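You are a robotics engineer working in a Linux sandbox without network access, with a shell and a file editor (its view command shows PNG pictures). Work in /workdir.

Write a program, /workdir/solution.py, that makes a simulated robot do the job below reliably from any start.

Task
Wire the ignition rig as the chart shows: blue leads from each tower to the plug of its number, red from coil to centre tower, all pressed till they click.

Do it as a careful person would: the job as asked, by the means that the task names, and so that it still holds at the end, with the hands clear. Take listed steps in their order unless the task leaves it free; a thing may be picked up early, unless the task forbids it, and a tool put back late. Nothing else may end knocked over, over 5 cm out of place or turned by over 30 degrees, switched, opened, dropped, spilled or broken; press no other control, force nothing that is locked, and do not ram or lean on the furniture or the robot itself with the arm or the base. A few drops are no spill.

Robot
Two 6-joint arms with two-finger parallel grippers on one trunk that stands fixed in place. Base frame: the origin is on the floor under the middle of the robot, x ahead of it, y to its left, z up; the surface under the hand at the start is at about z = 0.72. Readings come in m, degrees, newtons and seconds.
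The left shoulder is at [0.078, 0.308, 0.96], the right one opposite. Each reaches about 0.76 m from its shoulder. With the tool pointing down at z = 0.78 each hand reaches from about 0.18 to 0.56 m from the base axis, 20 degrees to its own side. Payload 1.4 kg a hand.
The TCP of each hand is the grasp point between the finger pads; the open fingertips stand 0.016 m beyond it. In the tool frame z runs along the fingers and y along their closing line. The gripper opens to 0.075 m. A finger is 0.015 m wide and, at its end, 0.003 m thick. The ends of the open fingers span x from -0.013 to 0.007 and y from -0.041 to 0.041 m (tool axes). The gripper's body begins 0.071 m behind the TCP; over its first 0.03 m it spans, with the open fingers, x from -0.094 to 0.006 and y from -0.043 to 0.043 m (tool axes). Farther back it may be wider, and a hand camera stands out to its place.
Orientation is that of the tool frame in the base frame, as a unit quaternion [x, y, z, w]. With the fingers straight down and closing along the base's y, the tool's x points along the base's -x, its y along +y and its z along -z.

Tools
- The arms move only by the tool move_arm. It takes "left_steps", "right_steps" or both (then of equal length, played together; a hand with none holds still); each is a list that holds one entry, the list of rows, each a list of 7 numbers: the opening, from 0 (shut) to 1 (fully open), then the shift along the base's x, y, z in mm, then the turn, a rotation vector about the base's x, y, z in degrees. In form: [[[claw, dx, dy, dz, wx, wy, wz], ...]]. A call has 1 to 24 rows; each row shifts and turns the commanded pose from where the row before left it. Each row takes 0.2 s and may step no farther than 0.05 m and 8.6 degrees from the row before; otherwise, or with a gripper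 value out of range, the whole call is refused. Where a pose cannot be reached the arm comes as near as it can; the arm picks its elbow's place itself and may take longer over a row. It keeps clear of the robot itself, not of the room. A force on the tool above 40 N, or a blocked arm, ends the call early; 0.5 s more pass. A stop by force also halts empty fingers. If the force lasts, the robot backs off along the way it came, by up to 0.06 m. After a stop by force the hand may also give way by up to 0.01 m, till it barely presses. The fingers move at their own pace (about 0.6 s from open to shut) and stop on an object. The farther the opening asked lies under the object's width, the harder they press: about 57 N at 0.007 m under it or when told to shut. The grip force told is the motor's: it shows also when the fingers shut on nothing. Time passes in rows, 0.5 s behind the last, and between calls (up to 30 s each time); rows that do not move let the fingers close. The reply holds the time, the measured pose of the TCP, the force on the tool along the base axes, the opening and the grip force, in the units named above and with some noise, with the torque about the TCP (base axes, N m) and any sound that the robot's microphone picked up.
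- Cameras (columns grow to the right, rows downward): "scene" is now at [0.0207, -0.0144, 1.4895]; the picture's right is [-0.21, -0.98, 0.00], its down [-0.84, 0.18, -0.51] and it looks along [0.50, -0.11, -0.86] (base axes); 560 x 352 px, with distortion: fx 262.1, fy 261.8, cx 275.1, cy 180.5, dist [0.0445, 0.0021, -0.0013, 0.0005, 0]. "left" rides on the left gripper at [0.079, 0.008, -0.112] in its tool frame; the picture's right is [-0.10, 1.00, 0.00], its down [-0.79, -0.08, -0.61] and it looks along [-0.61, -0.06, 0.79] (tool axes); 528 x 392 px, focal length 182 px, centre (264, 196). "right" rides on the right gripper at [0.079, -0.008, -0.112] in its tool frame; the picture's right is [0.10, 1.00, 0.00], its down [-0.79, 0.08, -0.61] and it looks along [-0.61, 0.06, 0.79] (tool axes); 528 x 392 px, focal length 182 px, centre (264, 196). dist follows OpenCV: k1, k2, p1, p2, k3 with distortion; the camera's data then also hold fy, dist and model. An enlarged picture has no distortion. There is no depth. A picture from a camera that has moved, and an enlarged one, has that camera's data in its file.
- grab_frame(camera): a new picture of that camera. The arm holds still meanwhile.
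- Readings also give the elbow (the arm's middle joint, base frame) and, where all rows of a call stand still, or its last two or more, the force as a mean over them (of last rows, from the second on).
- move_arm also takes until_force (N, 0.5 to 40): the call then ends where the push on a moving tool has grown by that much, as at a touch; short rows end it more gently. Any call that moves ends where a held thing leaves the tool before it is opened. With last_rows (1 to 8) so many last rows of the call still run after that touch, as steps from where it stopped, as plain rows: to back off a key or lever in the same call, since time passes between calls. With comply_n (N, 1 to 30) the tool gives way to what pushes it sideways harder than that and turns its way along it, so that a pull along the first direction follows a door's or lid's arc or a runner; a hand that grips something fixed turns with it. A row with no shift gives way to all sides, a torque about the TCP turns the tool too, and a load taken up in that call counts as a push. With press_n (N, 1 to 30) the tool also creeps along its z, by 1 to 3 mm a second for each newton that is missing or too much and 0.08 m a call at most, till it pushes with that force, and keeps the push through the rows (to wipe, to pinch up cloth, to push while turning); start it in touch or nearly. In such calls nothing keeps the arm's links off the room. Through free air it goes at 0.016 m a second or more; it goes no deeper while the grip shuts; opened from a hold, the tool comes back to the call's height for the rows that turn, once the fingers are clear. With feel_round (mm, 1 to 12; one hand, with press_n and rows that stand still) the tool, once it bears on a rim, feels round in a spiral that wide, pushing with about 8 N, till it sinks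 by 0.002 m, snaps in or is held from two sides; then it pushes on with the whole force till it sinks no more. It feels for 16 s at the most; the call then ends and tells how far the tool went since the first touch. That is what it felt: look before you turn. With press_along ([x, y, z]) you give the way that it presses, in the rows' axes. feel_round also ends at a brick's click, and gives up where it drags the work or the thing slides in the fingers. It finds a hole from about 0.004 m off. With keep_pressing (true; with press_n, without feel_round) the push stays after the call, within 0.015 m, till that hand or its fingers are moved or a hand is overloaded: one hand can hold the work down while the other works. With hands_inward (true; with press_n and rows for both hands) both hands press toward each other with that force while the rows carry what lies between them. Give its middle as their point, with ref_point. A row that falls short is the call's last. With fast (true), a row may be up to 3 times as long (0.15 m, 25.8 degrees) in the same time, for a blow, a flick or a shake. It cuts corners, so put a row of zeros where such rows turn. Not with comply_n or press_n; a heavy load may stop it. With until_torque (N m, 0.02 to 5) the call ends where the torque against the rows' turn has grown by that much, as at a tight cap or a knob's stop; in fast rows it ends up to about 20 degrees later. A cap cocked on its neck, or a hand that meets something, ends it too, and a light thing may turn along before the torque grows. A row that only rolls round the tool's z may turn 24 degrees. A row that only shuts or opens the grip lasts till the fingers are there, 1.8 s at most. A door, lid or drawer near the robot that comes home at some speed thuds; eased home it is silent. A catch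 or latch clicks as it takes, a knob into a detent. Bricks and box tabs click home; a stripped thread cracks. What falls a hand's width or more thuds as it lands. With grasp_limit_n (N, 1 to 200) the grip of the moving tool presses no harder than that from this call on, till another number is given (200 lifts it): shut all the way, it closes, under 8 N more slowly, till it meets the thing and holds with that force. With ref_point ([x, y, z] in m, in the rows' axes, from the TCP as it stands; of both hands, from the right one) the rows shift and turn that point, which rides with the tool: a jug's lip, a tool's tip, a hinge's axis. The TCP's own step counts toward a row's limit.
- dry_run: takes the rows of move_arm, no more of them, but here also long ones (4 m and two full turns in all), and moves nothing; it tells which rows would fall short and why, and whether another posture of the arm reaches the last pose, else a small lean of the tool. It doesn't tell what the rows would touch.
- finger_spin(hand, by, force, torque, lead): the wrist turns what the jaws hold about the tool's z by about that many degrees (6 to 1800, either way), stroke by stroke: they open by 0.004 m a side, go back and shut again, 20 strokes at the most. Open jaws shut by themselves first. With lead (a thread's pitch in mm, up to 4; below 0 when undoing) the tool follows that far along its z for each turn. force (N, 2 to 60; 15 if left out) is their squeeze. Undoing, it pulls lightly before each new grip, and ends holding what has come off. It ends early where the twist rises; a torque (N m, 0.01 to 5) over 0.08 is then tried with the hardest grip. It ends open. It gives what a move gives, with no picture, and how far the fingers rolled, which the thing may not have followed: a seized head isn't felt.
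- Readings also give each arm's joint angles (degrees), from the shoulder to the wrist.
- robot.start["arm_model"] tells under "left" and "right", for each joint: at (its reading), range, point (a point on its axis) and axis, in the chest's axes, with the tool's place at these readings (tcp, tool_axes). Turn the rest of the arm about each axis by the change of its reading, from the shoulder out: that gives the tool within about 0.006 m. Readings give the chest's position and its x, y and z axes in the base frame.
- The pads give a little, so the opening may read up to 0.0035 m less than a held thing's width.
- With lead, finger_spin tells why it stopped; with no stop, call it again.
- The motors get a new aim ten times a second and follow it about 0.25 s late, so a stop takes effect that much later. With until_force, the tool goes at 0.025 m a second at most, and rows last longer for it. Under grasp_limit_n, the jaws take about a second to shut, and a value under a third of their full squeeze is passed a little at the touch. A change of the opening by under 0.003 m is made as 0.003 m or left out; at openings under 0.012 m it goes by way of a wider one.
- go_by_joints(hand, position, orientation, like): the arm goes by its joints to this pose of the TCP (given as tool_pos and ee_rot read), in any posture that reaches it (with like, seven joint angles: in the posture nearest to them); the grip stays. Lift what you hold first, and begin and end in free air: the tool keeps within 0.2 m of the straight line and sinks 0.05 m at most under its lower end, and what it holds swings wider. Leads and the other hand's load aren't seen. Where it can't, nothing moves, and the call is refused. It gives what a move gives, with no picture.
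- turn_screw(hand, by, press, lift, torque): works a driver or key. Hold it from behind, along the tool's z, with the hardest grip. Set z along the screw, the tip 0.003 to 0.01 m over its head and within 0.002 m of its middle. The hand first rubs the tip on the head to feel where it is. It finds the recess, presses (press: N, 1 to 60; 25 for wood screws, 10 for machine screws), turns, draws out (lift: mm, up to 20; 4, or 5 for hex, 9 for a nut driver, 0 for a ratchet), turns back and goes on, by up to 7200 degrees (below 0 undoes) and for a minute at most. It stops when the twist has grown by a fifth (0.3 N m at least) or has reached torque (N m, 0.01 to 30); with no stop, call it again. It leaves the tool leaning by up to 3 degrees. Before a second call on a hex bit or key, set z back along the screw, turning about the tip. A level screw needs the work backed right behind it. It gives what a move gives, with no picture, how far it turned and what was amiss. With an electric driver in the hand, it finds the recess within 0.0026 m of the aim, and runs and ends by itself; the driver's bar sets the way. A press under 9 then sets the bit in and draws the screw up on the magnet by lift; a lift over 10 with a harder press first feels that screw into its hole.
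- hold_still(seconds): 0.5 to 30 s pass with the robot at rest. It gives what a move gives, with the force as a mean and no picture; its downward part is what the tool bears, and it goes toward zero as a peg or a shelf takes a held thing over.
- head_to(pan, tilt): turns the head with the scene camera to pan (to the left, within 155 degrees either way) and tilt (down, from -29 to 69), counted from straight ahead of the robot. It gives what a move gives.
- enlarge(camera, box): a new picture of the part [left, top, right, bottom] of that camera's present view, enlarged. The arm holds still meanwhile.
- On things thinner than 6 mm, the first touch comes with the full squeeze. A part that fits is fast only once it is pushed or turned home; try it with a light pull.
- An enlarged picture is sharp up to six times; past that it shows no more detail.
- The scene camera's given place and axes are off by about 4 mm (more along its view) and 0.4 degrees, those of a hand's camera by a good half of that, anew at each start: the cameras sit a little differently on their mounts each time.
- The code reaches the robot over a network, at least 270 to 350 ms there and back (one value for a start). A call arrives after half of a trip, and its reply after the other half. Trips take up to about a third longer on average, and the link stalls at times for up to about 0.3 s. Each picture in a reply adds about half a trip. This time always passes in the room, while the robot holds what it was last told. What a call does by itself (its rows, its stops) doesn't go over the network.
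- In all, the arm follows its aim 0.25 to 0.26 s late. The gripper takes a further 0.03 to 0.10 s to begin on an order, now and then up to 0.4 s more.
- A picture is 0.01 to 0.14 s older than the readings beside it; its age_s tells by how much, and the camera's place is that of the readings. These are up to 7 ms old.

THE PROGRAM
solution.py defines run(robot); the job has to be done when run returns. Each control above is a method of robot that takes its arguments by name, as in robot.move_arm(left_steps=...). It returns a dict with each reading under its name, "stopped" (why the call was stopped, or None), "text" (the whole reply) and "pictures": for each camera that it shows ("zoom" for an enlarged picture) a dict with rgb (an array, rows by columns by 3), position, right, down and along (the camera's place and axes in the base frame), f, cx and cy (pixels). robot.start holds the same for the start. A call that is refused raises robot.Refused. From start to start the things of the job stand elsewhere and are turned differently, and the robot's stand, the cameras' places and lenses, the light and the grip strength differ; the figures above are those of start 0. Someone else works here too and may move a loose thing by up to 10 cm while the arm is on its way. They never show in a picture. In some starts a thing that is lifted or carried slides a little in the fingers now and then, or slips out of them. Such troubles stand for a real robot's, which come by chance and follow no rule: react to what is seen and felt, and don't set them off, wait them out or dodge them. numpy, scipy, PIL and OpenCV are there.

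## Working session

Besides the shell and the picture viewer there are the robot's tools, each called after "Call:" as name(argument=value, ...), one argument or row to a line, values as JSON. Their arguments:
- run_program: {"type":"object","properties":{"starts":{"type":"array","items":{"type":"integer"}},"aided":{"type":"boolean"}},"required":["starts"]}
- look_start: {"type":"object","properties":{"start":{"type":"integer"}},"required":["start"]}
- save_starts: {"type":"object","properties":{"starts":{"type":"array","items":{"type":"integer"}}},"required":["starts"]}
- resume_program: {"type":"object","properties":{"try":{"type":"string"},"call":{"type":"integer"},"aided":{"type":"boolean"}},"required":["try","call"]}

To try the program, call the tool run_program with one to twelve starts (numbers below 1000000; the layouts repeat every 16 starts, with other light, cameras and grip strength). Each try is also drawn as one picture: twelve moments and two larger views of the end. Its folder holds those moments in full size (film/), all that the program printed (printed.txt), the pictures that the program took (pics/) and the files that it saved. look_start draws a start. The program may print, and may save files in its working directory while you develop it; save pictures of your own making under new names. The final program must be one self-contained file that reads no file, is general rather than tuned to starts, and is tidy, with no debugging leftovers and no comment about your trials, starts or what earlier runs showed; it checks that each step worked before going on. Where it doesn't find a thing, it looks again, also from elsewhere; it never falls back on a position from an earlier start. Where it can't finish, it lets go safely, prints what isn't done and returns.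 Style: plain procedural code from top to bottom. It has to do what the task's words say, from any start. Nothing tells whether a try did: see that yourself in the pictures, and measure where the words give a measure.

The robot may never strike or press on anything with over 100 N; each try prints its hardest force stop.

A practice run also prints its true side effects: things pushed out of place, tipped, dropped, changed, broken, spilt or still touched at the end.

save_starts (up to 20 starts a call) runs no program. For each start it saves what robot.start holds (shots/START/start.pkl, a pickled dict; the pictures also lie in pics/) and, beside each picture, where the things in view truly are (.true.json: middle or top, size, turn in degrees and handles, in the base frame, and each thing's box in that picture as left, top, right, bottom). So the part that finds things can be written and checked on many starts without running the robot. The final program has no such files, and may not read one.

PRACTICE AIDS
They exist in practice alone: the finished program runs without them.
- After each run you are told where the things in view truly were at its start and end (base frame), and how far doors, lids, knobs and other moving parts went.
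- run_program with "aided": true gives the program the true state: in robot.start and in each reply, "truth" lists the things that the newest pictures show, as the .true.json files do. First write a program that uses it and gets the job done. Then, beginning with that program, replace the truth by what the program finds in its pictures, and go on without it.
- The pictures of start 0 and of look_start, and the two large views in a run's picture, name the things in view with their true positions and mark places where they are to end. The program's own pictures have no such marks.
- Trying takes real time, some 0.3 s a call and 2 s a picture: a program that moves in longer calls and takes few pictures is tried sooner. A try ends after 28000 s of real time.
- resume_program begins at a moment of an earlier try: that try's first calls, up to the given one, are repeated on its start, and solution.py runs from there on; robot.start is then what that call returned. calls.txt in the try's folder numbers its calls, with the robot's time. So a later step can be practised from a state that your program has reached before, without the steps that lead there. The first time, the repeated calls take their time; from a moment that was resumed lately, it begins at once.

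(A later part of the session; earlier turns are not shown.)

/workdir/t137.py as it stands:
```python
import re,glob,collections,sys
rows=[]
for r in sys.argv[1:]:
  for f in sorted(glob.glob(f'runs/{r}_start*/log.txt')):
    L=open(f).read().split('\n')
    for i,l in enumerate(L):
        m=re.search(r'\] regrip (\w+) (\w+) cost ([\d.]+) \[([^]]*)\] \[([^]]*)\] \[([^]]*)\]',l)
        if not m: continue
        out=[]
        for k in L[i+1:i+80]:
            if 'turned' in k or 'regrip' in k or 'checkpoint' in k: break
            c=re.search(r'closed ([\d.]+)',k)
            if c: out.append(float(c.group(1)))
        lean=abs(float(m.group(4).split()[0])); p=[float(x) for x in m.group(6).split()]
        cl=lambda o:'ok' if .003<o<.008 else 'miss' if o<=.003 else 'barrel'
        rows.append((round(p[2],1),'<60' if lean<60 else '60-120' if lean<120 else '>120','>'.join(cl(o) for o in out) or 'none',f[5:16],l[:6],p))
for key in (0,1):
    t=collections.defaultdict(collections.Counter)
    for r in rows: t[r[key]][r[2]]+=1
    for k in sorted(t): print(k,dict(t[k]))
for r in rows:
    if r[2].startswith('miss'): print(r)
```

```bash
cd /workdir && cat src/p9_swing.py src/p9_wire.py src/dev_tail.py src/e14.py src/e22.py
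```

```text
# ---------------------------------------------------------------- changing an awkward grip
# The free hand pinches the boot's pin and turns the boot about its tail between the other hand's opened fingers.

PINCHES = np.array([pose(turn(2, around) @ turn(1, -np.pi / 2 - along) @ turn(2, flip), [0, 0, 0.0235]) @ pose(np.eye(3), [0.002, 0, -0.01])
                    for around in np.radians(np.arange(-75, 76, 25)) for along in np.radians([8, 20, 35, 55]) for flip in (0, np.pi)])


def turning_grip(hand, new, fraction):
    """The grip some way from the present one to a new one, a little deeper and farther from the barrel."""
    old = S.held[hand][:3, :3].T
    R = rotation(np.asarray(fraction)[..., None] * rotvec(new[..., :3, :3] @ old.T)) @ old
    return pose(R, GRIP_POINT - [0.0035, 0, 0]) @ pose(np.eye(3), 0.007 * UP) @ inverse(PAD)


def posture_costs(hand, T):
    """Joint angles for the tool's poses, and what it costs that they are near their ends."""
    q = joints_for(hand, T)
    room = np.minimum(joint_room(hand, q), np.nan_to_num(q[..., 2]) - 0.35)
    return np.nan_to_num(q), 30 * np.maximum(0.25 - room, 0) ** 2 + 99 * (room < 0.07)


def meeting_costs(hand, T, pinching, cable):
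    """How near the arms come to their end stops, each other, the bench and a cable, and how they hide the boot between them."""
    poses, q, cost, gaps = {hand: T, OTHER[hand]: pinching}, {}, 0, []
    for arm in SIDE:
        q[arm], awkward = posture_costs(arm, poses[arm])
        body = body_balls(arm, q[arm])
        gaps += [room_gaps(arm, q[arm], PINCH_OPENING).min(1) - 0.01, strand_gap(arm, q[arm], PINCH_OPENING), sight_gap(*cable, *body)]
        sight = sight_gap((poses[OTHER[arm]] @ mount(OTHER[arm]))[:, :3, 3], T[:, :3, 3], *body)
        cost = cost + awkward + 100 * np.clip(0.015 - sight, 0, 0.02)
    gap = np.min(gaps + [arms_gap("left", q["left"], PINCH_OPENING, q["right"], PINCH_OPENING, 0.009)], 0)
    return cost + 200 * np.maximum(0.018 - gap, 0) + 99 * (gap < 0.006)


def turning_places(hand, anchor):
    """Random poses of a hand that leave the cable of its boot nearly straight, the two ends of that cable, and the costs."""
    count = 20000
    if anchor is None:
        near, cost = holding_places(hand, count, 0.0, [0.05, 0.07, 0.02])
        far, cost = near - 0.2 * UP, cost + 10 * off_table(near) + 12 * np.maximum(1.22 - near[:, 2], 0)
    else:
        far, span = np.tile(carry(anchor, TAIL_END - [0.03, 0, 0]), (count, 1)), S.random.uniform(0.14, 0.195, (count, 1))
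        near = far + span * unit(UP + S.random.normal(0, 0.6, (count, 3)))
        cost = 20 * (0.195 - span[:, 0]) + 30 * np.maximum(0.93 - near[:, 2], 0)
    axis = unit(unit(near - far) + S.random.normal(0, 0.7, (count, 3)))
    B = frame(np.cross(axis, S.random.normal(size=(count, 3))), axis, near) @ pose(np.eye(3), [0.03, 0, 0] - TAIL_END)
    T = B @ inverse(S.held[hand])
    q, awkward = posture_costs(hand, T)
    cost = cost + awkward + 1.5 * (1 - dot(axis, unit(near - far))) + 0.2 * norm(q - joints(hand))
    index = np.argsort(cost + S.random.uniform(0, 1.5, count))[:1500]
    return T[index], np.array([near[index], far[index]]), cost[index]


def choose_turn(hand, anchor, grip_cost):
    """The cheapest way to change a grip: its cost, where the hand holds the boot, the pinch and the new grip."""
    helper, pinches = OTHER[hand], S.held[hand] @ PINCHES
    T, cable, cost = turning_places(hand, anchor)
    cost = cost[:, None] + 0.5 * posture_costs(helper, backed(T[:, None] @ pinches, STAND_OFF))[1]
    t, p = cheapest(cost + posture_costs(helper, T[:, None] @ pinches)[1], 3000, 4.0)
    cost, start = cost[t, p], meeting_costs(hand, T[t], T[t] @ pinches[p], cable[:, t])
    k, = cheapest(cost + start, 400, 2.0)
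    T, cable, p, cost = T[t[k]], cable[:, t[k]], p[k], cost[k]
    start = np.maximum(start[k], meeting_costs(hand, T, backed(T @ pinches[p], STAND_OFF), cable))
    grip_cost = grip_cost + 0.3 * norm(rotvec(GRIPS[:, :3, :3] @ S.held[hand][:3, :3]))
    awkward = posture_costs(helper, T[:, None] @ inverse(GRIPS) @ PINCHES[p, None])[1]
    k, g = cheapest((cost + start)[:, None] + grip_cost + awkward, 1200, 4.0)
    on_the_way = [meeting_costs(hand, T[k], T[k] @ inverse(turning_grip(hand, GRIPS[g], fraction)) @ PINCHES[p[k]], cable[:, k])
                  for fraction in (0.25, 0.5, 0.75, 1.0)]
    cost = cost[k] + grip_cost[g] + np.max([start[k]] + on_the_way, 0)
    i = cost.argmin()
    return SimpleNamespace(cost=cost[i], pose=T[k[i]], pinch=PINCHES[p[k[i]]], index=g[i], cable=cable[:, k[i]])


def holds_pin(hand):
    return 0.003 < opening(hand) < 0.008


def pinch_pin(hand, colour, B, pinch):
    """Pinch the pin of a held boot, again where the fingertips meet the barrel or slide off. Gives the boot's pose, or None."""
    B = close_in(hand, colour, B, pinch, 0.004)
    for _ in range(2):
        if B is not None and not holds_pin(hand):
            back, along_pin = (0.002, 0.002) if opening(hand) > 0.006 else (-0.0025, -0.001)
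            pinch = shifted(backed(pinch, back), along_pin * UP)
            B = shut_again(hand, colour, B, pinch)
    return B if holds_pin(hand) else None


def regrip(hand, plan, anchor):
    """Change a hand's grip on its boot with the help of the free hand; anchor is the lead's other boot if that is plugged."""
    helper, turning = OTHER[hand], choose_turn(hand, anchor, grip_costs(plan, hand, 2 * REGRIP_COST))
    say('regrip', hand, anchor is not None, 'cost %.1f' % turning.cost, np.degrees(rotvec(S.held[hand][:3, :3].T)).round(), np.degrees([LEANS[turning.index], TILTS[turning.index]]).round(), turning.pinch[:3, 2].round(1))
    needs = hanging(hand) if anchor is None else carrying(plan)
    if turning.cost > 50 or not carry_to(hand, joints_for(hand, turning.pose), needs) or strained():
        return
    S.claw[helper], B = PINCH_OPENING, tool(hand) @ S.held[hand]
    if not travel({helper: joints_for(helper, backed(B @ turning.pinch, STAND_OFF))}, 0.15,
                  lambda q: [sight_gap(*turning.cable, *arm_balls(helper, q[helper], PINCH_OPENING)) - 0.06]):
        return
    B = pinch_pin(helper, plan.colour, B, turning.pinch)
    if B is not None:
        pinch, grips = inverse(B) @ tool(helper), turning_grip(hand, GRIPS[turning.index], np.r_[0, eased(22)])
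        path = as_read(helper, joints_for(helper, B @ inverse(S.held.pop(hand)) @ inverse(grips) @ pinch))
        set_grip(hand, PINCH_OPENING)
        stopped = play({helper: path[np.cumsum(np.isnan(path).any((1, 2))) == 0]}) if not np.isnan(path[0]).any() else "out of reach"
        say('   turned', stopped, opening(helper), F(helper).round())
        B = tool(helper) @ inverse(pinch)
        grip = GRIPS[norm(rotvec(inverse(B @ GRIPS)[:, :3, :3] @ tool(hand)[:3, :3])).argmin()]
        B = shut_on_tail(hand, plan.colour, B, grip) if opening(helper) > 0.003 else None
        if B is not None and not holds_boot(hand):
            let_go(hand, TAKE_OPENING, 0.04)
            B = close_in(hand, plan.colour, tool(helper) @ inverse(pinch), grip, 0.005)
        if B is None or not holds_boot(hand):
            let_go(hand, TAKE_OPENING, STAND_OFF)
            rest(hand)
            put_down(helper, anchor)
            return
        S.held[hand] = inverse(tool(hand)) @ B
    let_go(helper, PINCH_OPENING, STAND_OFF)
    travel({helper: S.rest[helper]}, extra=lambda q: [sight_gap(*turning.cable, *arm_balls(helper, q[helper], PINCH_OPENING)) - 0.06])
    measure_grip(hand, plan.colour, 0.003)
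    say('regripped', np.degrees(rotvec(S.held[hand][:3, :3].T)).round(), opening(hand))


def put_down(hand, anchor):
    """Let go of a lead that is plugged at its other end, or else lay it on the table."""
    if anchor is None:
        lay_down(hand)
    else:
        come_away(hand)


# ---------------------------------------------------------------- the job

TIME_ALLOWED = 8000.0  # seconds, after which the robot gives up


def colour_at(name):
    return "red" if name in ("coil", "centre tower") else "blue"


def open_jobs():
    return [(names, colour) for names, colour in JOBS if not all(name in S.plugged for name in names)]


def time_left():
    return S.last["time_s"] - S.robot.start["time_s"] < TIME_ALLOWED


def inspect():
    """Look the rig over and strike off the sockets that are seen to be empty.

    Gives the pictures, the cable that leaves each plugged boot, and the free sockets over which a cable lies.
    """
    hand = max(SIDE, key=lambda hand: SIDE[hand] * rig_pose()[1, 3])
    rest(*SIDE)
    views = survey(hand, carry(rig_pose(), [0.02, 0.0, 0.79]), [0.2, 0.2])
    ridges = {colour: [ridge(view, colour) for view in views] for colour in COLOURS}
    for name, B in list(S.plugged.items()):
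        holes = sorted(find_hole(view, socket_place(name), 0.004)[1] for view in views)
        say('   holes', name, np.round(holes, 2)) if holes[-1] > 0.3 else 0
        if holes[-1] > 0.55 or sum(holes[-2:]) > 0.7:
            say('EMPTY', name)
            del S.plugged[name]
            S.pops = max(S.pops - 1, 0)
        else:
            options = seated(name, tail_heading(B) + np.radians(np.arange(-45, 46, 5)))
            S.plugged[name] = likely_boots(views, colour_at(name), options, 1)[0]
    lines = {}
    for names, colour in JOBS:
        for name in set(names) & set(S.plugged):
            line = trace_from_boot(views, ridges[colour], S.plugged[name])
            lines[name] = line[:np.r_[reached_by(names, line[1:]), False].argmin() + 1]
    S.strands = np.vstack([np.zeros((0, 3)), *lines.values()])
    covered = []
    for name in [name for name in SOCKETS if name not in S.plugged]:
        shares = [cable_over(view, socket_place(name) + 0.003 * UP, 0.009) for view in views]
        if min(shares) > 0.15 or (max(shares) > 0.1 and any(passing(line, socket_place(name)) < COVERING for line in lines.values())):
            covered.append(name)
            say('   cover', name, np.round(shares, 2))
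    keep('rig', views, lines)
    say('inspect', [6 * len(l) - 6 for l in lines.values()], covered, {n[0] + n[-1]: int(np.degrees(tail_heading(B))) for n, B in S.plugged.items()})
    return views, lines, covered


def clear_sockets():
    """Look the rig over, and get the plugged cables off the sockets that are still free."""
    for attempt in range(7):
        views, lines, covered = inspect()
        if not covered or not S.plugged or attempt == 6:
            return
        choice = choose_swivel(lines, covered)
        if (choice is None or attempt % 2 == 0) and drag_aside(views, covered[attempt // 2 % len(covered)]):
            continue
        if choice:
            swivel(*choice)
        elif attempt >= 2:
            return


def press_again(name):
    """Press a boot that was left in a socket. Gives whether that has settled it, by a click or by its being gone."""
    B = S.plugged.pop(name)
    hand = min(SIDE, key=lambda hand: pressing_pose(hand, name, B)[0])
    rest(*SIDE)
    clicked = press_home(hand, name, colour_at(name), B)
    if clicked is not None:
        S.plugged[name] = B
    return clicked is not False


def press_loose():
    """After a pop that nothing explains, press the boots till the loose one has clicked; one that will not click is drawn out."""
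    for name in list(S.plugged)[::-1]:
        if S.pops > 0:
            S.pops -= press_again(name)
    S.pops = 0
    S.unclicked = [name for name in S.unclicked if name in S.plugged and not press_again(name) and not press_again(name)]
    if S.unclicked:
        unplug(S.unclicked[0])
        S.unclicked = [name for name in S.unclicked if name in S.plugged]


def raise_lead(hand):
    """Lift the lead that a hand holds and hold it up. Gives False where it is caught on something."""
    if not hoist(hand):
        return False
    present(hand, -S.held[hand][:3, 0] if hand in S.held else np.zeros(3))
    return True


def mend_grip(hand, plan, anchor):
    """Change a grip with which a boot cannot be seated; where that has not helped, put the lead down."""
    plan.regrips = (plan.regrips + 1) % 4
    plan.failed = {name: 0.6 * cost for name, cost in plan.failed.items()}
    if plan.regrips == 0:
        put_down(hand, anchor)
    elif anchor is None and tool(hand)[2, 3] < 1.15 and not raise_lead(hand):
        come_away(hand)
    else:
        regrip(hand, plan, anchor)


def cable_holder():
    """The hand that holds a lead up, by a boot or by its cable, or None."""
    return next(iter(S.held), None) or next((hand for hand in SIDE if holds_cable(hand)), None)


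def free_hands(names):
    """Put down the lead that the hands hold for a pair of sockets."""
    for hand in list(S.held)[1:]:
        give_up(hand)
    if cable_holder():
        put_down(cable_holder(), next((S.plugged[name] for name in names if name in S.plugged), None))


def wire(names, colour):
    """Put in a lead that is held or half plugged, going on from whatever state a mishap leaves, until the hands are free."""
    plan = make_plan(names, colour)
    plan.barred = 0
    for _ in range(20):
        for hand in [hand for hand in S.held if not holds_boot(hand)]:
            say('lost', hand, opening(hand))
            give_up(hand)
        home = [name for name in names if name in S.plugged]
        checkpoint(names=names)
        if len(home) == 2 or not (home or cable_holder()) or not time_left() or (plan.barred >= 3 and len(S.plugged) > 1):
            break
        if len(S.held) == 1 and best_seating(plan).anew:
            mend_grip(cable_holder(), plan, S.plugged[home[0]] if home else None)
        elif len(home) + len(S.held) == 2:
            seat_boot(plan)
        elif home:
            unplug(home[0])
        else:
            holder = cable_holder()
            trouble = "lost" if tool(holder)[2, 3] < 1.15 and not raise_lead(holder) else take_boot(holder, plan)
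            say('take', trouble)
            if trouble == "lost":
                come_away(holder)
            elif trouble:
                lay_down(holder)
    free_hands(names)


def next_job():
    """The lead to go on with: one that is half plugged, or else the next of the colour that a hand could pick up. Or None."""
    jobs = open_jobs()
    begun = [job for job in jobs if any(name in S.plugged for name in job[0])]
    if begun:
        return begun[0]
    (_, socket), first_colour = jobs[0]
    pick = fetch({colour: 3.5 * (colour != first_colour) for _, colour in jobs}, SOCKETS[socket][1])
    return pick and next(job for job in jobs if job[1] == pick.colour)


def wire_all():
    """Put in one lead after the other, and look the rig over whenever something has happened to it."""
    fruitless = 0
    while open_jobs() and time_left() and fruitless < 4:
        job, fruitless = None, fruitless + 1
        try:
            job, before = next_job(), (list(S.plugged), S.stops, S.pops)
            say('JOB', job)
            if job:
                wire(*job)
                fruitless = 0
            if job not in open_jobs():
                S.missed, S.tangles = [], 0
            if not job or S.plans[job[0]].barred or before != (list(S.plugged), S.stops, S.pops):
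                clear_sockets()
                press_loose()
        except (S.robot.Refused, ValueError, IndexError) as trouble:
            print("A step failed and is begun anew:", trouble)
            free_hands(job[0] if job else ())


def set_up():
    """Find the rig and the chart, and calibrate both arms on the rig. Gives whether that worked."""
    rest(*SIDE)
    if not find_rig():
        return False
    find_chart()
    choose_rests()
    calibrated = []
    for hand in SIDE:
        calibrated.append(calibrate_arm(hand) or calibrate_arm(hand))
        rest(hand)
    say('set up', calibrated, S.calibration[:4], np.round(S.chart, 3))
    return all(calibrated)


def run(robot):
    begin(robot)
    try:
        if set_up():
            wire_all()
        else:
            print("The rig could not be found and measured.")
        rest(*SIDE)
    except (robot.Refused, ValueError, IndexError) as trouble:
        print("The robot cannot go on:", trouble)
        for hand in SIDE:
            set_grip(hand, FULL_OPENING)
    for names, colour in open_jobs():
        print("Not done: the %s lead from %s to %s." % (colour, *names))
    for name in S.unclicked:
        print("Not done: the boot in %s has not clicked home." % name)

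# ================= development only
import pickle, os, time, sys, glob
np.set_printoptions(precision=4, suppress=True, linewidth=200)
_call = call
LIMIT = 1e9
class Enough(Exception): pass
DEV = SimpleNamespace(n=0, log=[], t0=time.process_time())
def call(name, **arguments):
    if S.last['time_s'] > LIMIT: say('TIME'); raise Enough()
    r = _call(name, **arguments); DEV.n += 1
    if r.get('stopped'): say('STOP', r['stopped'].split('hand)')[-1][:70])
    known = ('left', 'right', 'time_s', 'chest', 'head', 'stopped', 'text', 'pictures', 'truth')
    extra = {a: b for a, b in r.items() if not a.startswith(known + ('stops so',)) and 'times' not in a and a != 'taken'}
    if extra: say(str(extra)[:200])
    if r.get('stopped') and 'blocked' in r['stopped']: keep('blocked')
    if r.get('stopped') and 'limit' in r['stopped'] and min(tool(h)[2, 3] for h in SIDE) > 0.93:
        last = S.last; pic = S.robot.grab_frame(camera='scene'); DEV.n += 1; keep('stop', pic['pictures']['scene']['rgb'], r['text'], getattr(S, 'trail', None)); say('air stop', F('left').round(), F('right').round())
    return r
def say(*a):
    import re
    t = re.sub(r'np\.\w+\(([^)]*)\)', r'\1', ' '.join(str(x) for x in a)).replace("'", '')
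    print('[%d %.0fs cpu%.0f]' % (DEV.n, S.last['time_s'], time.process_time() - DEV.t0), t, flush=True, file=open('log.txt', 'a'))
def checkpoint(tag='', **more):
    d = {k: v for k, v in vars(S).items() if k != 'robot'}; d['last'] = {a: b for a, b in S.last.items() if a != 'pictures'}
    pickle.dump((d, more), open('ck_%04d%s.pkl' % (DEV.n, tag), 'wb')); say('checkpoint', tag)
def restore(robot, path):
    d, more = pickle.load(open(glob.glob('/workdir/runs/' + path + '*.pkl')[0], 'rb')); vars(S).update(d); S.robot = robot
    DEV.n = int(path.split('ck_')[1][:4])
    return more
def savelog(): pickle.dump(DEV.log, open('log.pkl', 'wb'))
def auto(robot):
    for f in sorted(glob.glob('/workdir/runs/*/ck_*.pkl'), reverse=True):
        d, more = pickle.load(open(f, 'rb'))
        if abs(d['last']['time_s'] - robot.start['time_s']) < 3 and all(np.allclose(d['last'][h + '_tool_pos'], robot.start[h + '_tool_pos'], atol=6e-4) for h in SIDE):
            S.pops = S.stops = S.tangles = 0; S.plans = {}; S.unclicked = []; S.seen_before = S.in_the_way = np.zeros((0, 3)); vars(S).update(d); S.robot = robot; take_readings(robot.start); DEV.n = int(f.split('ck_')[1][:4]); print('restored', f)
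            return more
    raise RuntimeError('no checkpoint')
def keep(tag, *things):
    def strip(x):
        if isinstance(x, (list, tuple)): return type(x)(strip(y) for y in x)
        if isinstance(x, SimpleNamespace): return SimpleNamespace(**{k: v for k, v in vars(x).items() if k != 'colours'})
        return x
    st = {k: v for k, v in vars(S).items() if k not in ('robot', 'scene', 'hand_view', 'plans')}; st['last'] = {a: b for a, b in S.last.items() if a != 'pictures'}
    pickle.dump((strip(things), st), open('keep_%04d_%s.pkl' % (DEV.n, tag), 'wb'))
def F(h): return np.array(S.last.get(h + '_mean force', S.last[h + '_force']))
def guarded(f, default=None):
    def g(*a):
        import traceback
        try: return f(*a)
        except Enough: raise
        except Exception:
            say('CRASH', traceback.format_exc()[-900:]); raise
    return g
wire, clear_sockets, next_job, press_loose, drag_aside = guarded(wire), guarded(clear_sockets), guarded(next_job), guarded(press_loose), drag_aside
_run = run
def run(robot):
    try:
        if robot.start['time_s'] > 1:
            more = auto(robot)
            wire(more['names'], colour_at(more['names'][0]))
            if not ONE: clear_sockets(); wire_all()
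            rest(*SIDE)
        else: _run(robot)
    except Enough: pass
    print('plugged', len(S.plugged), 'time', int(S.last['time_s']), 'calls', DEV.n)
ONE = False
ONE = False
LIMIT = 5600
LIMIT = 1150
_choose_take = choose_take
def choose_take(holder, boots, points, grip_cost, guess_cost):
    grip_cost = np.where(np.abs(LEANS) > 1.35, 1.5 - 0.5 * np.abs(LEANS), 3 + grip_cost)
    return _choose_take(holder, boots, points, grip_cost, guess_cost)
_come_away = come_away
def come_away(hand):
    v = look('scene', carry(rig_pose(), [[x, y, TABLE_Z] for x in (-0.2, 0.35) for y in (-0.45, 0.45)]), 0.0); keep('laid', v, hand)
    _come_away(hand)
def wire_all():
    while True:
        job = next_job(); say('JOB', job)
        if not job: continue
        plan = make_plan(*job); plan.barred = 0; holder = cable_holder()
        checkpoint(names=job[0])
        trouble = "lost" if not raise_lead(holder) else take_boot(holder, plan)
        say('take', trouble)
        if trouble == 'lost': come_away(holder); continue
        if S.held and abs(rotvec(S.held[cable_holder()][:3, :3])[0]) > 1.1: regrip(cable_holder(), plan, None)
        if cable_holder(): lay_down(cable_holder())
```

```bash
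cd /workdir && cat src/p9_tail.py; diff <(sed -n '/^def lay_down/,$p' src_040/p8_air.py) /dev/null | cut -c3-; diff src_040/p9_swing.py src/p9_swing.py
```

```text
# ---------------------------------------------------------------- turning or drawing out a boot that is in its socket

SWIVELS = np.radians([-80, -60, -40, 40, 60, 80])
COVERING = 0.0115


def arc_costs(costs, start, change):
    """For each grip, the highest of the costs on the way from a heading of the tail through a change of it."""
    return costs[:, off_heading(start + change / 2) < abs(change) / 2 + 0.09].max(1)


def go_to_tail(hands, name, B, change):
    """Bring one of the hands near the tail of a boot that is in a socket. Gives that hand and its grip, or None."""
    costs = {}
    for hand in hands:
        costs[hand] = arc_costs(seating_costs(hand, name, GRIPS), tail_heading(B), change) + S.random.uniform(0, 0.7, len(GRIPS))
        for distance in (0.0, 0.04) if OTHER[hand] in S.held else ():
            q = np.nan_to_num(joints_for(hand, backed(B @ GRIPS, distance)))
            costs[hand] += 80 * np.maximum(0.035 - arms_gap(hand, q, RELEASE_OPENING, joints(OTHER[hand]), 0.01), 0)
    hand = min(hands, key=lambda hand: costs[hand].min())
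    grip, S.claw[hand] = GRIPS[costs[hand].argmin()], RELEASE_OPENING
    if OTHER[hand] not in S.held:
        rest(OTHER[hand])
    return (hand, grip) if costs[hand].min() < 50 and travel({hand: joints_for(hand, backed(B @ grip, 0.04))}) else None


def take_tail(hands, name, B, change=0.0):
    """Grip a boot that is in a socket by its tail, which may have swung round. Gives the hand that holds it, or None."""
    colour = colour_at(name)
    for attempt in range(3):
        hand, grip = go_to_tail(hands, name, B, change) or (None, None)
        if hand is None:
            continue
        views = boot_views(hand, B, 0.025)
        seen = likely_boots(views, colour, B @ pose(turn(2, HEADINGS), np.zeros(3)), 1)[0]
        swung, B = norm(rotvec(seen[:3, :3] @ B[:3, :3].T)), seen
        keep('hand', views, B); say('   swung %.0f' % np.degrees(swung))
        if swung > 0.4 and attempt < 2:
            continue
        for distance in (0.025, 0.012, 0.0):
            spread = np.array([0.003, 0.003, 0.002, 0.02, 0.02, 0.15])
            B, shares, _ = fit_boot(boot_views(hand, B, 0.018), colour, B, spread, spread)
            say('   seated', shares.round(2))
            glide({hand: backed(B @ grip, distance)}, 0.04)
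            settle(hand, backed(B @ grip, distance), tolerance=0.0015)
        set_grip(hand, 0.0)
        say('closed', opening(hand))
        if holds_boot(hand):
            S.held[hand] = inverse(tool(hand)) @ B
            return hand
        let_go(hand, RELEASE_OPENING)
    return None


def draw_out(hands, name, B):
    """Take a boot out of a socket. Gives whether it came."""
    for _ in range(2):
        hand, pops = take_tail(hands, name, B), S.pops
        if hand and pull_out(hand, name):
            S.pops = max(pops, S.pops - 1)
            measure_grip(hand, colour_at(name), 0.002)
            return True
        if hand:
            let_go(hand, RELEASE_OPENING)
    return False


def unplug(name):
    """Take a seated boot out again."""
    B = S.plugged.pop(name)
    if not draw_out(list(SIDE), name, B):
        S.plugged[name] = B


def passing(line, place):
    """How narrowly a cable passes over a place; where it lies lower or much higher, it counts as farther off."""
    apart = denser(line) - place
    height = apart[:, 2]
    return (norm(apart[:, :2]) + np.maximum(np.maximum(0.15 * height, -2 * height), height - 0.025)).min()


def choose_swivel(lines, covered):
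    """Which boot to turn, and by what angle, so that its cable comes off the covered sockets. Gives None where none will do."""
    free = [socket_place(name) for name in SOCKETS if name not in S.plugged]
    best = (1.5, None)
    for name, line in lines.items():
        if min(passing(line, socket_place(other)) for other in covered) > COVERING:
            continue
        B, arm = S.plugged.pop(name), line - socket_place(name)
        tail = tail_costs(name)
        costs = np.vstack([seating_costs(hand, name, GRIPS) for hand in SIDE]) + tail - tail[off_heading(tail_heading(B)).argmin()]
        S.plugged[name] = B
        along = np.maximum(1 - STEP * np.arange(len(line))[:, None] / CABLE_LENGTH, 0) ** 2
        nearness = [sum(np.exp(-(passing(line + along * (arm @ turn(2, -change) - arm), place) / 0.02) ** 2) for place in free)
                    for change in np.r_[0, SWIVELS]]
        for change, near in zip(SWIVELS, nearness[1:]):
            cost = (4 * (near - nearness[0]) + 0.2 * arc_costs(costs, tail_heading(B), change).min() + 0.3 * abs(change)
                    + S.random.uniform(0, 0.5))
            say('   swivel?', name, np.degrees(change).round(), 'near %.2f -> %.2f cost %.1f' % (nearness[0], near, cost))
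            best = min(best, (cost, (name, change)), key=lambda option: option[0])
    return best[1]


def swivel(name, change):
    """Turn a seated boot in its socket."""
    B = S.plugged.pop(name)
    hand = take_tail(list(SIDE), name, B, change)
    if hand:
        now = tool(hand) @ S.held[hand]
        turns = turn(2, change * eased(int(abs(change) / 0.05)))
        path = as_read(hand, joints_for(hand, pose(turns @ now[:3, :3], now[:3, 3] - 0.001 * UP) @ inverse(S.held[hand])))
        path = path[np.cumsum(np.isnan(path).any((1, 2))) == 0]
        say('   before', F(hand).round(), S.last[hand + '_torque'])
        stopped = len(path) and play({hand: path}, until_torque=0.8)
        B = seated(name, tail_heading(tool(hand) @ S.held[hand]))
        say('SWIVEL', name, hand, np.degrees([tail_heading(now), change, tail_heading(B)]).round(), stopped, F(hand).round(), S.last[hand + '_torque'], opening(hand))
        let_go(hand, RELEASE_OPENING)
    S.plugged[name] = B


def drag_aside(views, name):
    """Pinch the cable that lies over a socket and draw it off to one side. Gives whether that could be done."""
    place = socket_place(name)

    def near(points):
        return (norm(points[..., :2] - place[:2]) < 0.06) & (np.abs(points[..., 2] - place[2]) < 0.04)

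    found = [(colour, line) for colour in {colour_at(plugged) for plugged in S.plugged} for line in trace_cables(views, colour, near)]
    colour, line = min(found, key=lambda cable: passing(cable[1], place), default=(None, None))
    say('drag', name, [(c[0], len(l), round(passing(l, place), 3)) for c, l in found])
    if line is None or passing(line, place) > 1.3 * COVERING:
        return False
    apart = norm(line - place)
    cost, hand, T = best_pinch(line, [other for _, other in found if other is not line], 60 * apart + 99 * (apart > 0.055))
    keep('drag', views, found, T)
    if cost > 50:
        return False
    k = np.clip(apart.argmin(), 2, len(line) - 3)
    across = unit(np.cross(line[k + 2] - line[k - 2], UP))
    aside = np.outer([-0.055, -0.045, -0.035, -0.025, 0.025, 0.035, 0.045, 0.055], across)
    shifts = (aside[:, None] + np.outer([-0.015, -0.005, 0.005, 0.015], UP)).reshape(-1, 3)
    moved = line + shifts[:, None] * np.exp(-(norm(line - T[:3, 3]) / 0.07) ** 2)[:, None]
    free = np.array([socket_place(other) for other in SOCKETS if other not in S.plugged])
    q, awkward = posture_costs(hand, shifted(T, shifts))
    costs = (awkward + 600 * np.maximum(0.004 - room_gaps(hand, q, PICK_OPENING).min(1), 0) + 30 * shifts[:, 2]
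             + 3 * np.exp(-(norm(moved[:, :, None, :2] - free[:, :2]).min(1) / 0.025) ** 2).sum(1)
             + S.random.uniform(0, 1.0) * np.sign(shifts @ across) * S.random.choice([-1, 1]))
    shift = shifts[costs.argmin()]
    say('   drag', hand, 'cost %.1f %.1f' % (cost, costs.min()), ((T[:3, 3] - place) * 1000).round(), (shift * 1000).round())
    if not pinch_cable(SimpleNamespace(hand=hand, pose=T, colour=colour, lift=0.01, cables=np.vstack([l for c, l in found if c == colour]))):
        return False
    T = tool(hand)
    if not glide({hand: shifted(T, shift * [1, 1, 0] + max(shift[2] - 0.005, 0) * UP)}, 0.04, until_force=18):
        glide({hand: shifted(T, shift - 0.01 * UP)}, 0.04, until_force=15)
    say('   dragged', ((tool(hand) - T)[:3, 3] * 1000).round(), opening(hand))
    let_go(hand, PICK_OPENING)
    return True
25d0
def lay_down(hand):
    """Lay the hanging lead out on the table beside the rig, where the fewest cables are, and let go of it."""
    rest(OTHER[hand])
    count = 8000
    way, right = rig_pose()[:3, 0], S.random.random(count) < 0.4
    y = np.where(right, S.random.uniform(-0.22, -0.195, count), S.random.uniform(0.215, 0.255, count))
    middle = carry(rig_pose(), np.c_[S.random.normal(0.06, 0.012, count), y, TABLE_Z + S.random.uniform(0.04, 0.08, count)])
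    T = frame(S.random.normal(0, 0.45, (count, 3)) - UP, S.random.normal(size=(count, 3)), middle - 0.08 * way)
    high = shifted(T, 0.28 * UP + 0.16 * way)
    q, above = joints_for(hand, T), joints_for(hand, high)
    room = np.minimum(np.minimum(joint_room(hand, q), joint_room(hand, above)), np.nan_to_num(q[:, 2]) - 0.35)
    index = np.flatnonzero(room > 0.05)[:900]
    q, above = q[index], above[index]
    if len(index):
        gap = np.min([room_gaps(hand, q, FULL_OPENING).min(1) + 0.008, strand_gap(hand, q, TAKE_OPENING), over_cables(hand, q) + 0.01], 0)
        apart = to_rig(np.vstack([S.loose, S.strands]))[:, :2] - to_rig(middle[index])[:, None, :2]
        crowd = np.exp(-dot(apart / [0.15, 0.05], apart / [0.15, 0.05])).sum(1)
        cost = (0.3 * norm(above - joints(hand)) + 150 * np.maximum(0.03 - gap, 0) + 2 * crowd / (crowd.max() + 10) + 1.5 * right[index]
                + 10 * middle[index, 2])
        for k, most_lack in zip(np.argsort(cost)[::5], (0.006, 0.008, 0.012, 0.02)):
            say('lay down', hand, to_rig(middle[index[k]]).round(2), crowd[k].round(), crowd.max().round(), gap[k].round(3))
            draw_to(hand, np.r_[high[index[k], :2, 3], tool(hand)[2, 3]], 0.1)
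            if travel({hand: above[k]}, 0.1, lambda q: ()) and travel({hand: q[k]}, 0.07, lambda q: (), most_lack):
                break
    come_away(hand)
7c7
<                     for around in np.radians(np.arange(-75, 76, 25)) for along in np.radians([-15, 10, 35, 60]) for flip in (0, np.pi)])
---
>                     for around in np.radians(np.arange(-75, 76, 25)) for along in np.radians([8, 20, 35, 55]) for flip in (0, np.pi)])
75a76,90
> def holds_pin(hand):
>     return 0.003 < opening(hand) < 0.008
> 
> 
> def pinch_pin(hand, colour, B, pinch):
>     """Pinch the pin of a held boot, again where the fingertips meet the barrel or slide off. Gives the boot's pose, or None."""
>     B = close_in(hand, colour, B, pinch, 0.004)
>     for _ in range(2):
>         if B is not None and not holds_pin(hand):
>             back, along_pin = (0.002, 0.002) if opening(hand) > 0.006 else (-0.0025, -0.001)
>             pinch = shifted(backed(pinch, back), along_pin * UP)
>             B = shut_again(hand, colour, B, pinch)
>     return B if holds_pin(hand) else None
> 
> 
87,94c102,103
<     B = close_in(helper, plan.colour, B, turning.pinch, 0.004)
<     for _ in range(2):
<         if B is not None and opening(helper) > 0.008:  # the fingertips have met the barrel
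<             set_grip(helper, PINCH_OPENING)
<             glide({helper: shifted(backed(tool(helper), 0.002), 0.002 * B[:3, 2])}, 0.04)
<             set_grip(helper, 0.0)
<             say('closed', opening(helper))
<     if B is not None and 0.003 < opening(helper) < 0.008:
---
>     B = pinch_pin(helper, plan.colour, B, turning.pinch)
>     if B is not None:
```

```bash
cd /workdir && for s in 86 88 84 94; do echo == $s; grep -n -A28 'regrip ' runs/041_start$s/log.txt | grep -B14 -A14 -E 'left the tool|limit' | cut -c1-170 | head -60; done; python3 t137.py 040 041 | tail -30
```

```text
== 86
143-[437 942s cpu67]    boot 0.80 31
144-[437 942s cpu67]    boot 0.76 31
--
166:[465 992s cpu76] regrip left False cost 2.8 [-80.  -0.  -1.] [50. 10.] [-0.9  0.4 -0.1]
167-[469 1001s cpu76]    follow [0.75 0.65] [0.5 4.2 2.1] [ 5.  0. -0.]
168-[471 1001s cpu76]    follow [0.73 0.63] [-0.7  0.3  0.2] [ 0.  0. -1.]
169-[475 1007s cpu76]    follow [0.7] [-1.3  0.8  2.2] [  3.   1. -36.]
170-[476 1007s cpu77]    follow [0.71] [ 0.9  0.3 -0.6] [ 0.  1. -1.]
171-[482 1016s cpu77] closed 0.0066
172-[484 1022s cpu77]    turned None 0.0064 [-0.  6. -6.]
173-[486 1023s cpu77]    follow [0.78] [  4.3  10.1 -11.9] [4. 4. 3.]
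174-[488 1023s cpu77]    follow [0.78 0.78] [ 3.7 -2.2 -0.3] [-5. -4. 35.]
175-[490 1023s cpu77]    follow [0.84 0.75] [-0.1  1.3  0.3] [ 0. -1.  4.]
176-[490 1023s cpu77]    again True [ -8.7  11.1 -89.8]
177-[491 1028s cpu77] STOP : the force on the tool passed its limit at 47 N (the readings are fro
178-[492 1028s cpu77] air stop [ 3. -6.  2.] [ 1.  6. -7.]
179-[493 1030s cpu77] closed 0.0
180-[497 1032s cpu78]    follow [ 0.06 -0.01 -0.05] [-0.7 -2.2  8.5] [ -2.  -8. -38.]
181-[500 1032s cpu78]    follow [0.51 0.67 0.82] [17.7 23.7  9.6] [  6. -10.  -3.]
182-[503 1032s cpu79]    follow [0.52 0.68 0.89] [-0.6  0.9  0.3] [-1.  0. -2.]
183-[503 1032s cpu79]    again True [ -18.2  -23.1 -124.1]
184-[504 1041s cpu79] STOP : the force on the tool passed its limit at 47 N (the readings are fro
185-[505 1041s cpu79] air stop [-0. -8.  3.] [ 3.  8. -3.]
186-[506 1042s cpu79] closed 0.0
187-[510 1045s cpu79]    follow [0.12 0.78 0.87] [18.5 21.1  7.2] [ 9. -2. -5.]
188-[513 1045s cpu80]    follow [0.08 0.79 0.8 ] [18.6 19.9  7.1] [ 7. -1. -8.]
189-[516 1045s cpu81]    follow [0.09 0.75 0.81] [19.  20.1  7.4] [ 7. -2. -5.]
190-[519 1045s cpu82]    follow [0.09 0.79 0.84] [16.2 24.8  8.5] [ 7. -2. -7.]
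191-[522 1045s cpu82]    follow [0.1  0.78 0.8 ] [16.8 24.2  8.2] [ 6. -3. -5.]
192-[522 1045s cpu82]    again False [ -15.2  -31.4 -110.8]
193-[523 1058s cpu82] STOP : the force on the tool passed its limit at 46 N (the readings are fro
194-[524 1058s cpu82] air stop [  2. -10.   2.] [ 0.  4. -9.]
== 88
53-[212 465s cpu30]    boot 0.69 49
54-[212 465s cpu31]    boot 0.82 50
55-[212 465s cpu31]    boot 0.21 0
56-[212 465s cpu31]    boot 0.15 0
57-[212 465s cpu32]    boot 0.57 45
58-[212 465s cpu33]    boot 0.13 0
--
73:[240 519s cpu41] regrip left False cost 2.5 [-100.    8.  -20.] [30. 20.] [-0.9  0.4 -0.1]
74-[240 519s cpu42]    way 150 0.002
75-[245 536s cpu43]    follow [0.76 0.64] [ 0.6 -3.4 -0.5] [ -4.  -2. -35.]
76-[247 536s cpu43]    follow [0.75 0.65] [-0.6  0.1  0.2] [ 0. -0.  0.]
77-[251 543s cpu43]    follow [0.73 0.03] [ 2.4  5.3 -1.4] [-1.  2.  5.]
78-[253 543s cpu43]    follow [0.68 0.07] [-0.9  0.6  0.1] [2. 3. 8.]
79-[259 552s cpu43] closed 0.0056
80-[261 559s cpu43] STOP : the held thing left the tool; the commanded pose is now the measured
81-[261 559s cpu43]    turned stopped in row 21 (right hand): the held thing left the tool; the commanded pose is now the measured one 0.0 [-0.  0. -1.]
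82-[264 568s cpu43] {heard: thud}
83-[265 569s cpu43] lay down right [ 0.05 -0.2   0.77] 7.0 232.0 0.033 1500
84-[270 583s cpu44] come away right
85-[281 609s cpu45] clings 4 [0.12 0.04 0.04 0.02]
86-[289 627s cpu46] clings 4 []
87-[301 654s cpu49] options [0.05 0.22] [(b, 12.0), (b, 3.3), (b, 7.6), (b, 4.2), (r, 10.6)]
88-[313 682s cpu50] options [ 0.08 -0.26] [(b, 0.1)]
89-[313 682s cpu50] pick right blue 0.1 [ 0.06 -0.32  0.73]
90-[323 701s cpu50] JOB ((tower 1, plug 1), blue)
91-[323 701s cpu50] checkpoint 
92-[333 726s cpu51]    boot 0.76 50
93-[333 726s cpu51]    boot 0.24 0
94-[333 726s cpu52]    boot 0.17 0
95-[333 726s cpu52]    boot 0.12 0
== 84
34:[111 252s cpu18] regrip right False cost 2.3 [179.   4.   1.] [-50.  20.] [-0.9 -0.4 -0.1]
35-[115 260s cpu19]    follow [0.63 0.45] [ 3.2  0.9 -3.4] [-2.  2. -2.]
36-[117 260s cpu19]    follow [0.66 0.43] [0.8 0.7 0.8] [-0.  0. -0.]
37-[121 266s cpu19]    follow [0.66] [ 1.  -0.2  0.2] [-0.  1. -3.]
38-[124 271s cpu19] closed 0.0048
39-[126 277s cpu19]    turned None 0.0045 [-3.  3. -2.]
40-[128 278s cpu20]    follow [0.61] [-6.1 -5.2 -3.1] [ -5. -11.   5.]
41-[129 278s cpu20]    follow [0.61] [-0.3  0.3  0.2] [1. 0. 0.]
42-[129 278s cpu20]    again True [  1.  -13.7   0.3]
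43-[131 283s cpu20] STOP : the held thing left the tool; the commanded pose is now the measured
44-[131 283s cpu20] {heard: thud, thud}
45-[132 284s cpu20] closed 0.0
46-[134 286s cpu20]    follow [0.19] [5.4 7.9 4.7] [-28.  -2.   5.]
47-[135 286s cpu20]    follow [0.2] [-3.8  3.1 -3.7] [-36. -20. -34.]
48-[136 286s cpu20]    follow [0.22] [ 3.9 11.3  8.5] [-28. -11.   9.]
49-[137 286s cpu21]    follow [0.1] [  9.8  18.8 -14.6] [-26.  13.  17.]
50-[138 286s cpu21]    follow [0.3] [ 42.3 -11.8  10.3] [-44.  35.   6.]
51-[138 286s cpu21]    again False [-1.5  0.2  4.2]
52-[141 292s cpu21] closed 0.0
53-[143 294s cpu21]    follow [0.15] [7.4 8.8 1.6] [-29.  12.  -3.]
54-[144 294s cpu21]    follow [0.11] [  0.4  -1.6 -16.2] [-24.  11.   6.]
55-[145 294s cpu22]    follow [0.24] [  7.8  -8.2 -20.7] [-32. -16. -21.]
56-[146 294s cpu22]    follow [0.24] [24.7 -1.4 19.1] [ 47. -29. -60.]
57-[147 294s cpu22]    follow [0.32] [ 42.5 -11.8  10.1] [-41.  37.   6.]
== 94
-0.9 {'ok': 4, 'miss': 1}
-0.8 {'miss>ok': 1, 'ok': 5}
-0.6 {'ok': 24, 'barrel>ok': 1, 'miss': 3, 'none': 1, 'miss>ok': 1}
-0.3 {'miss>barrel>barrel': 1, 'none': 3, 'barrel>ok': 1, 'ok': 4}
-0.2 {'ok': 24, 'miss': 6}
-0.1 {'ok': 11, 'barrel>barrel>barrel': 1, 'none': 6, 'barrel>ok': 1}
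0.3 {'barrel>barrel>barrel': 2, 'ok': 3, 'none': 3, 'barrel>ok': 2, 'barrel>barrel>ok': 1}
60-120 {'ok': 39, 'barrel>barrel>barrel': 2, 'barrel>ok': 3, 'miss': 6, 'none': 7, 'miss>ok': 1}
<60 {'ok': 20, 'miss': 1, 'barrel>barrel>ok': 1}
>120 {'ok': 16, 'miss': 3, 'none': 6, 'barrel>ok': 2, 'barrel>barrel>barrel': 1, 'miss>barrel>barrel': 1, 'miss>ok': 1}
(-0.2, '>120', 'miss', '040_start85', '[1642 ', [-0.9, -0.4, -0.2])
(-0.2, '>120', 'miss', '040_start85', '[1662 ', [-0.9, -0.4, -0.2])
(-0.2, '>120', 'miss', '040_start85', '[1683 ', [-0.9, -0.4, -0.2])
(-0.6, '<60', 'miss', '040_start87', '[1794 ', [-0.8, 0.0, -0.6])
(-0.2, '60-120', 'miss', '040_start88', '[1387 ', [-1.0, 0.0, -0.2])
(-0.9, '60-120', 'miss', '040_start89', '[375 7', [-0.5, 0.2, -0.9])
(-0.2, '60-120', 'miss', '040_start89', '[1672 ', [-1.0, 0.0, -0.2])
(-0.2, '60-120', 'miss', '040_start90', '[640 1', [-1.0, 0.0, -0.2])
(-0.6, '60-120', 'miss', '040_start91', '[327 7', [-0.7, 0.3, -0.6])
(-0.6, '60-120', 'miss', '040_start92', '[648 1', [-0.7, 0.3, -0.6])
(-0.3, '>120', 'miss>barrel>barrel', '041_start85', '[297 7', [-0.9, -0.4, -0.3])
(-0.8, '60-120', 'miss>ok', '041_start85', '[470 1', [-0.5, -0.2, -0.8])
(-0.6, '>120', 'miss>ok', '041_start95', '[109 2', [-0.7, 0.3, -0.6])
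```

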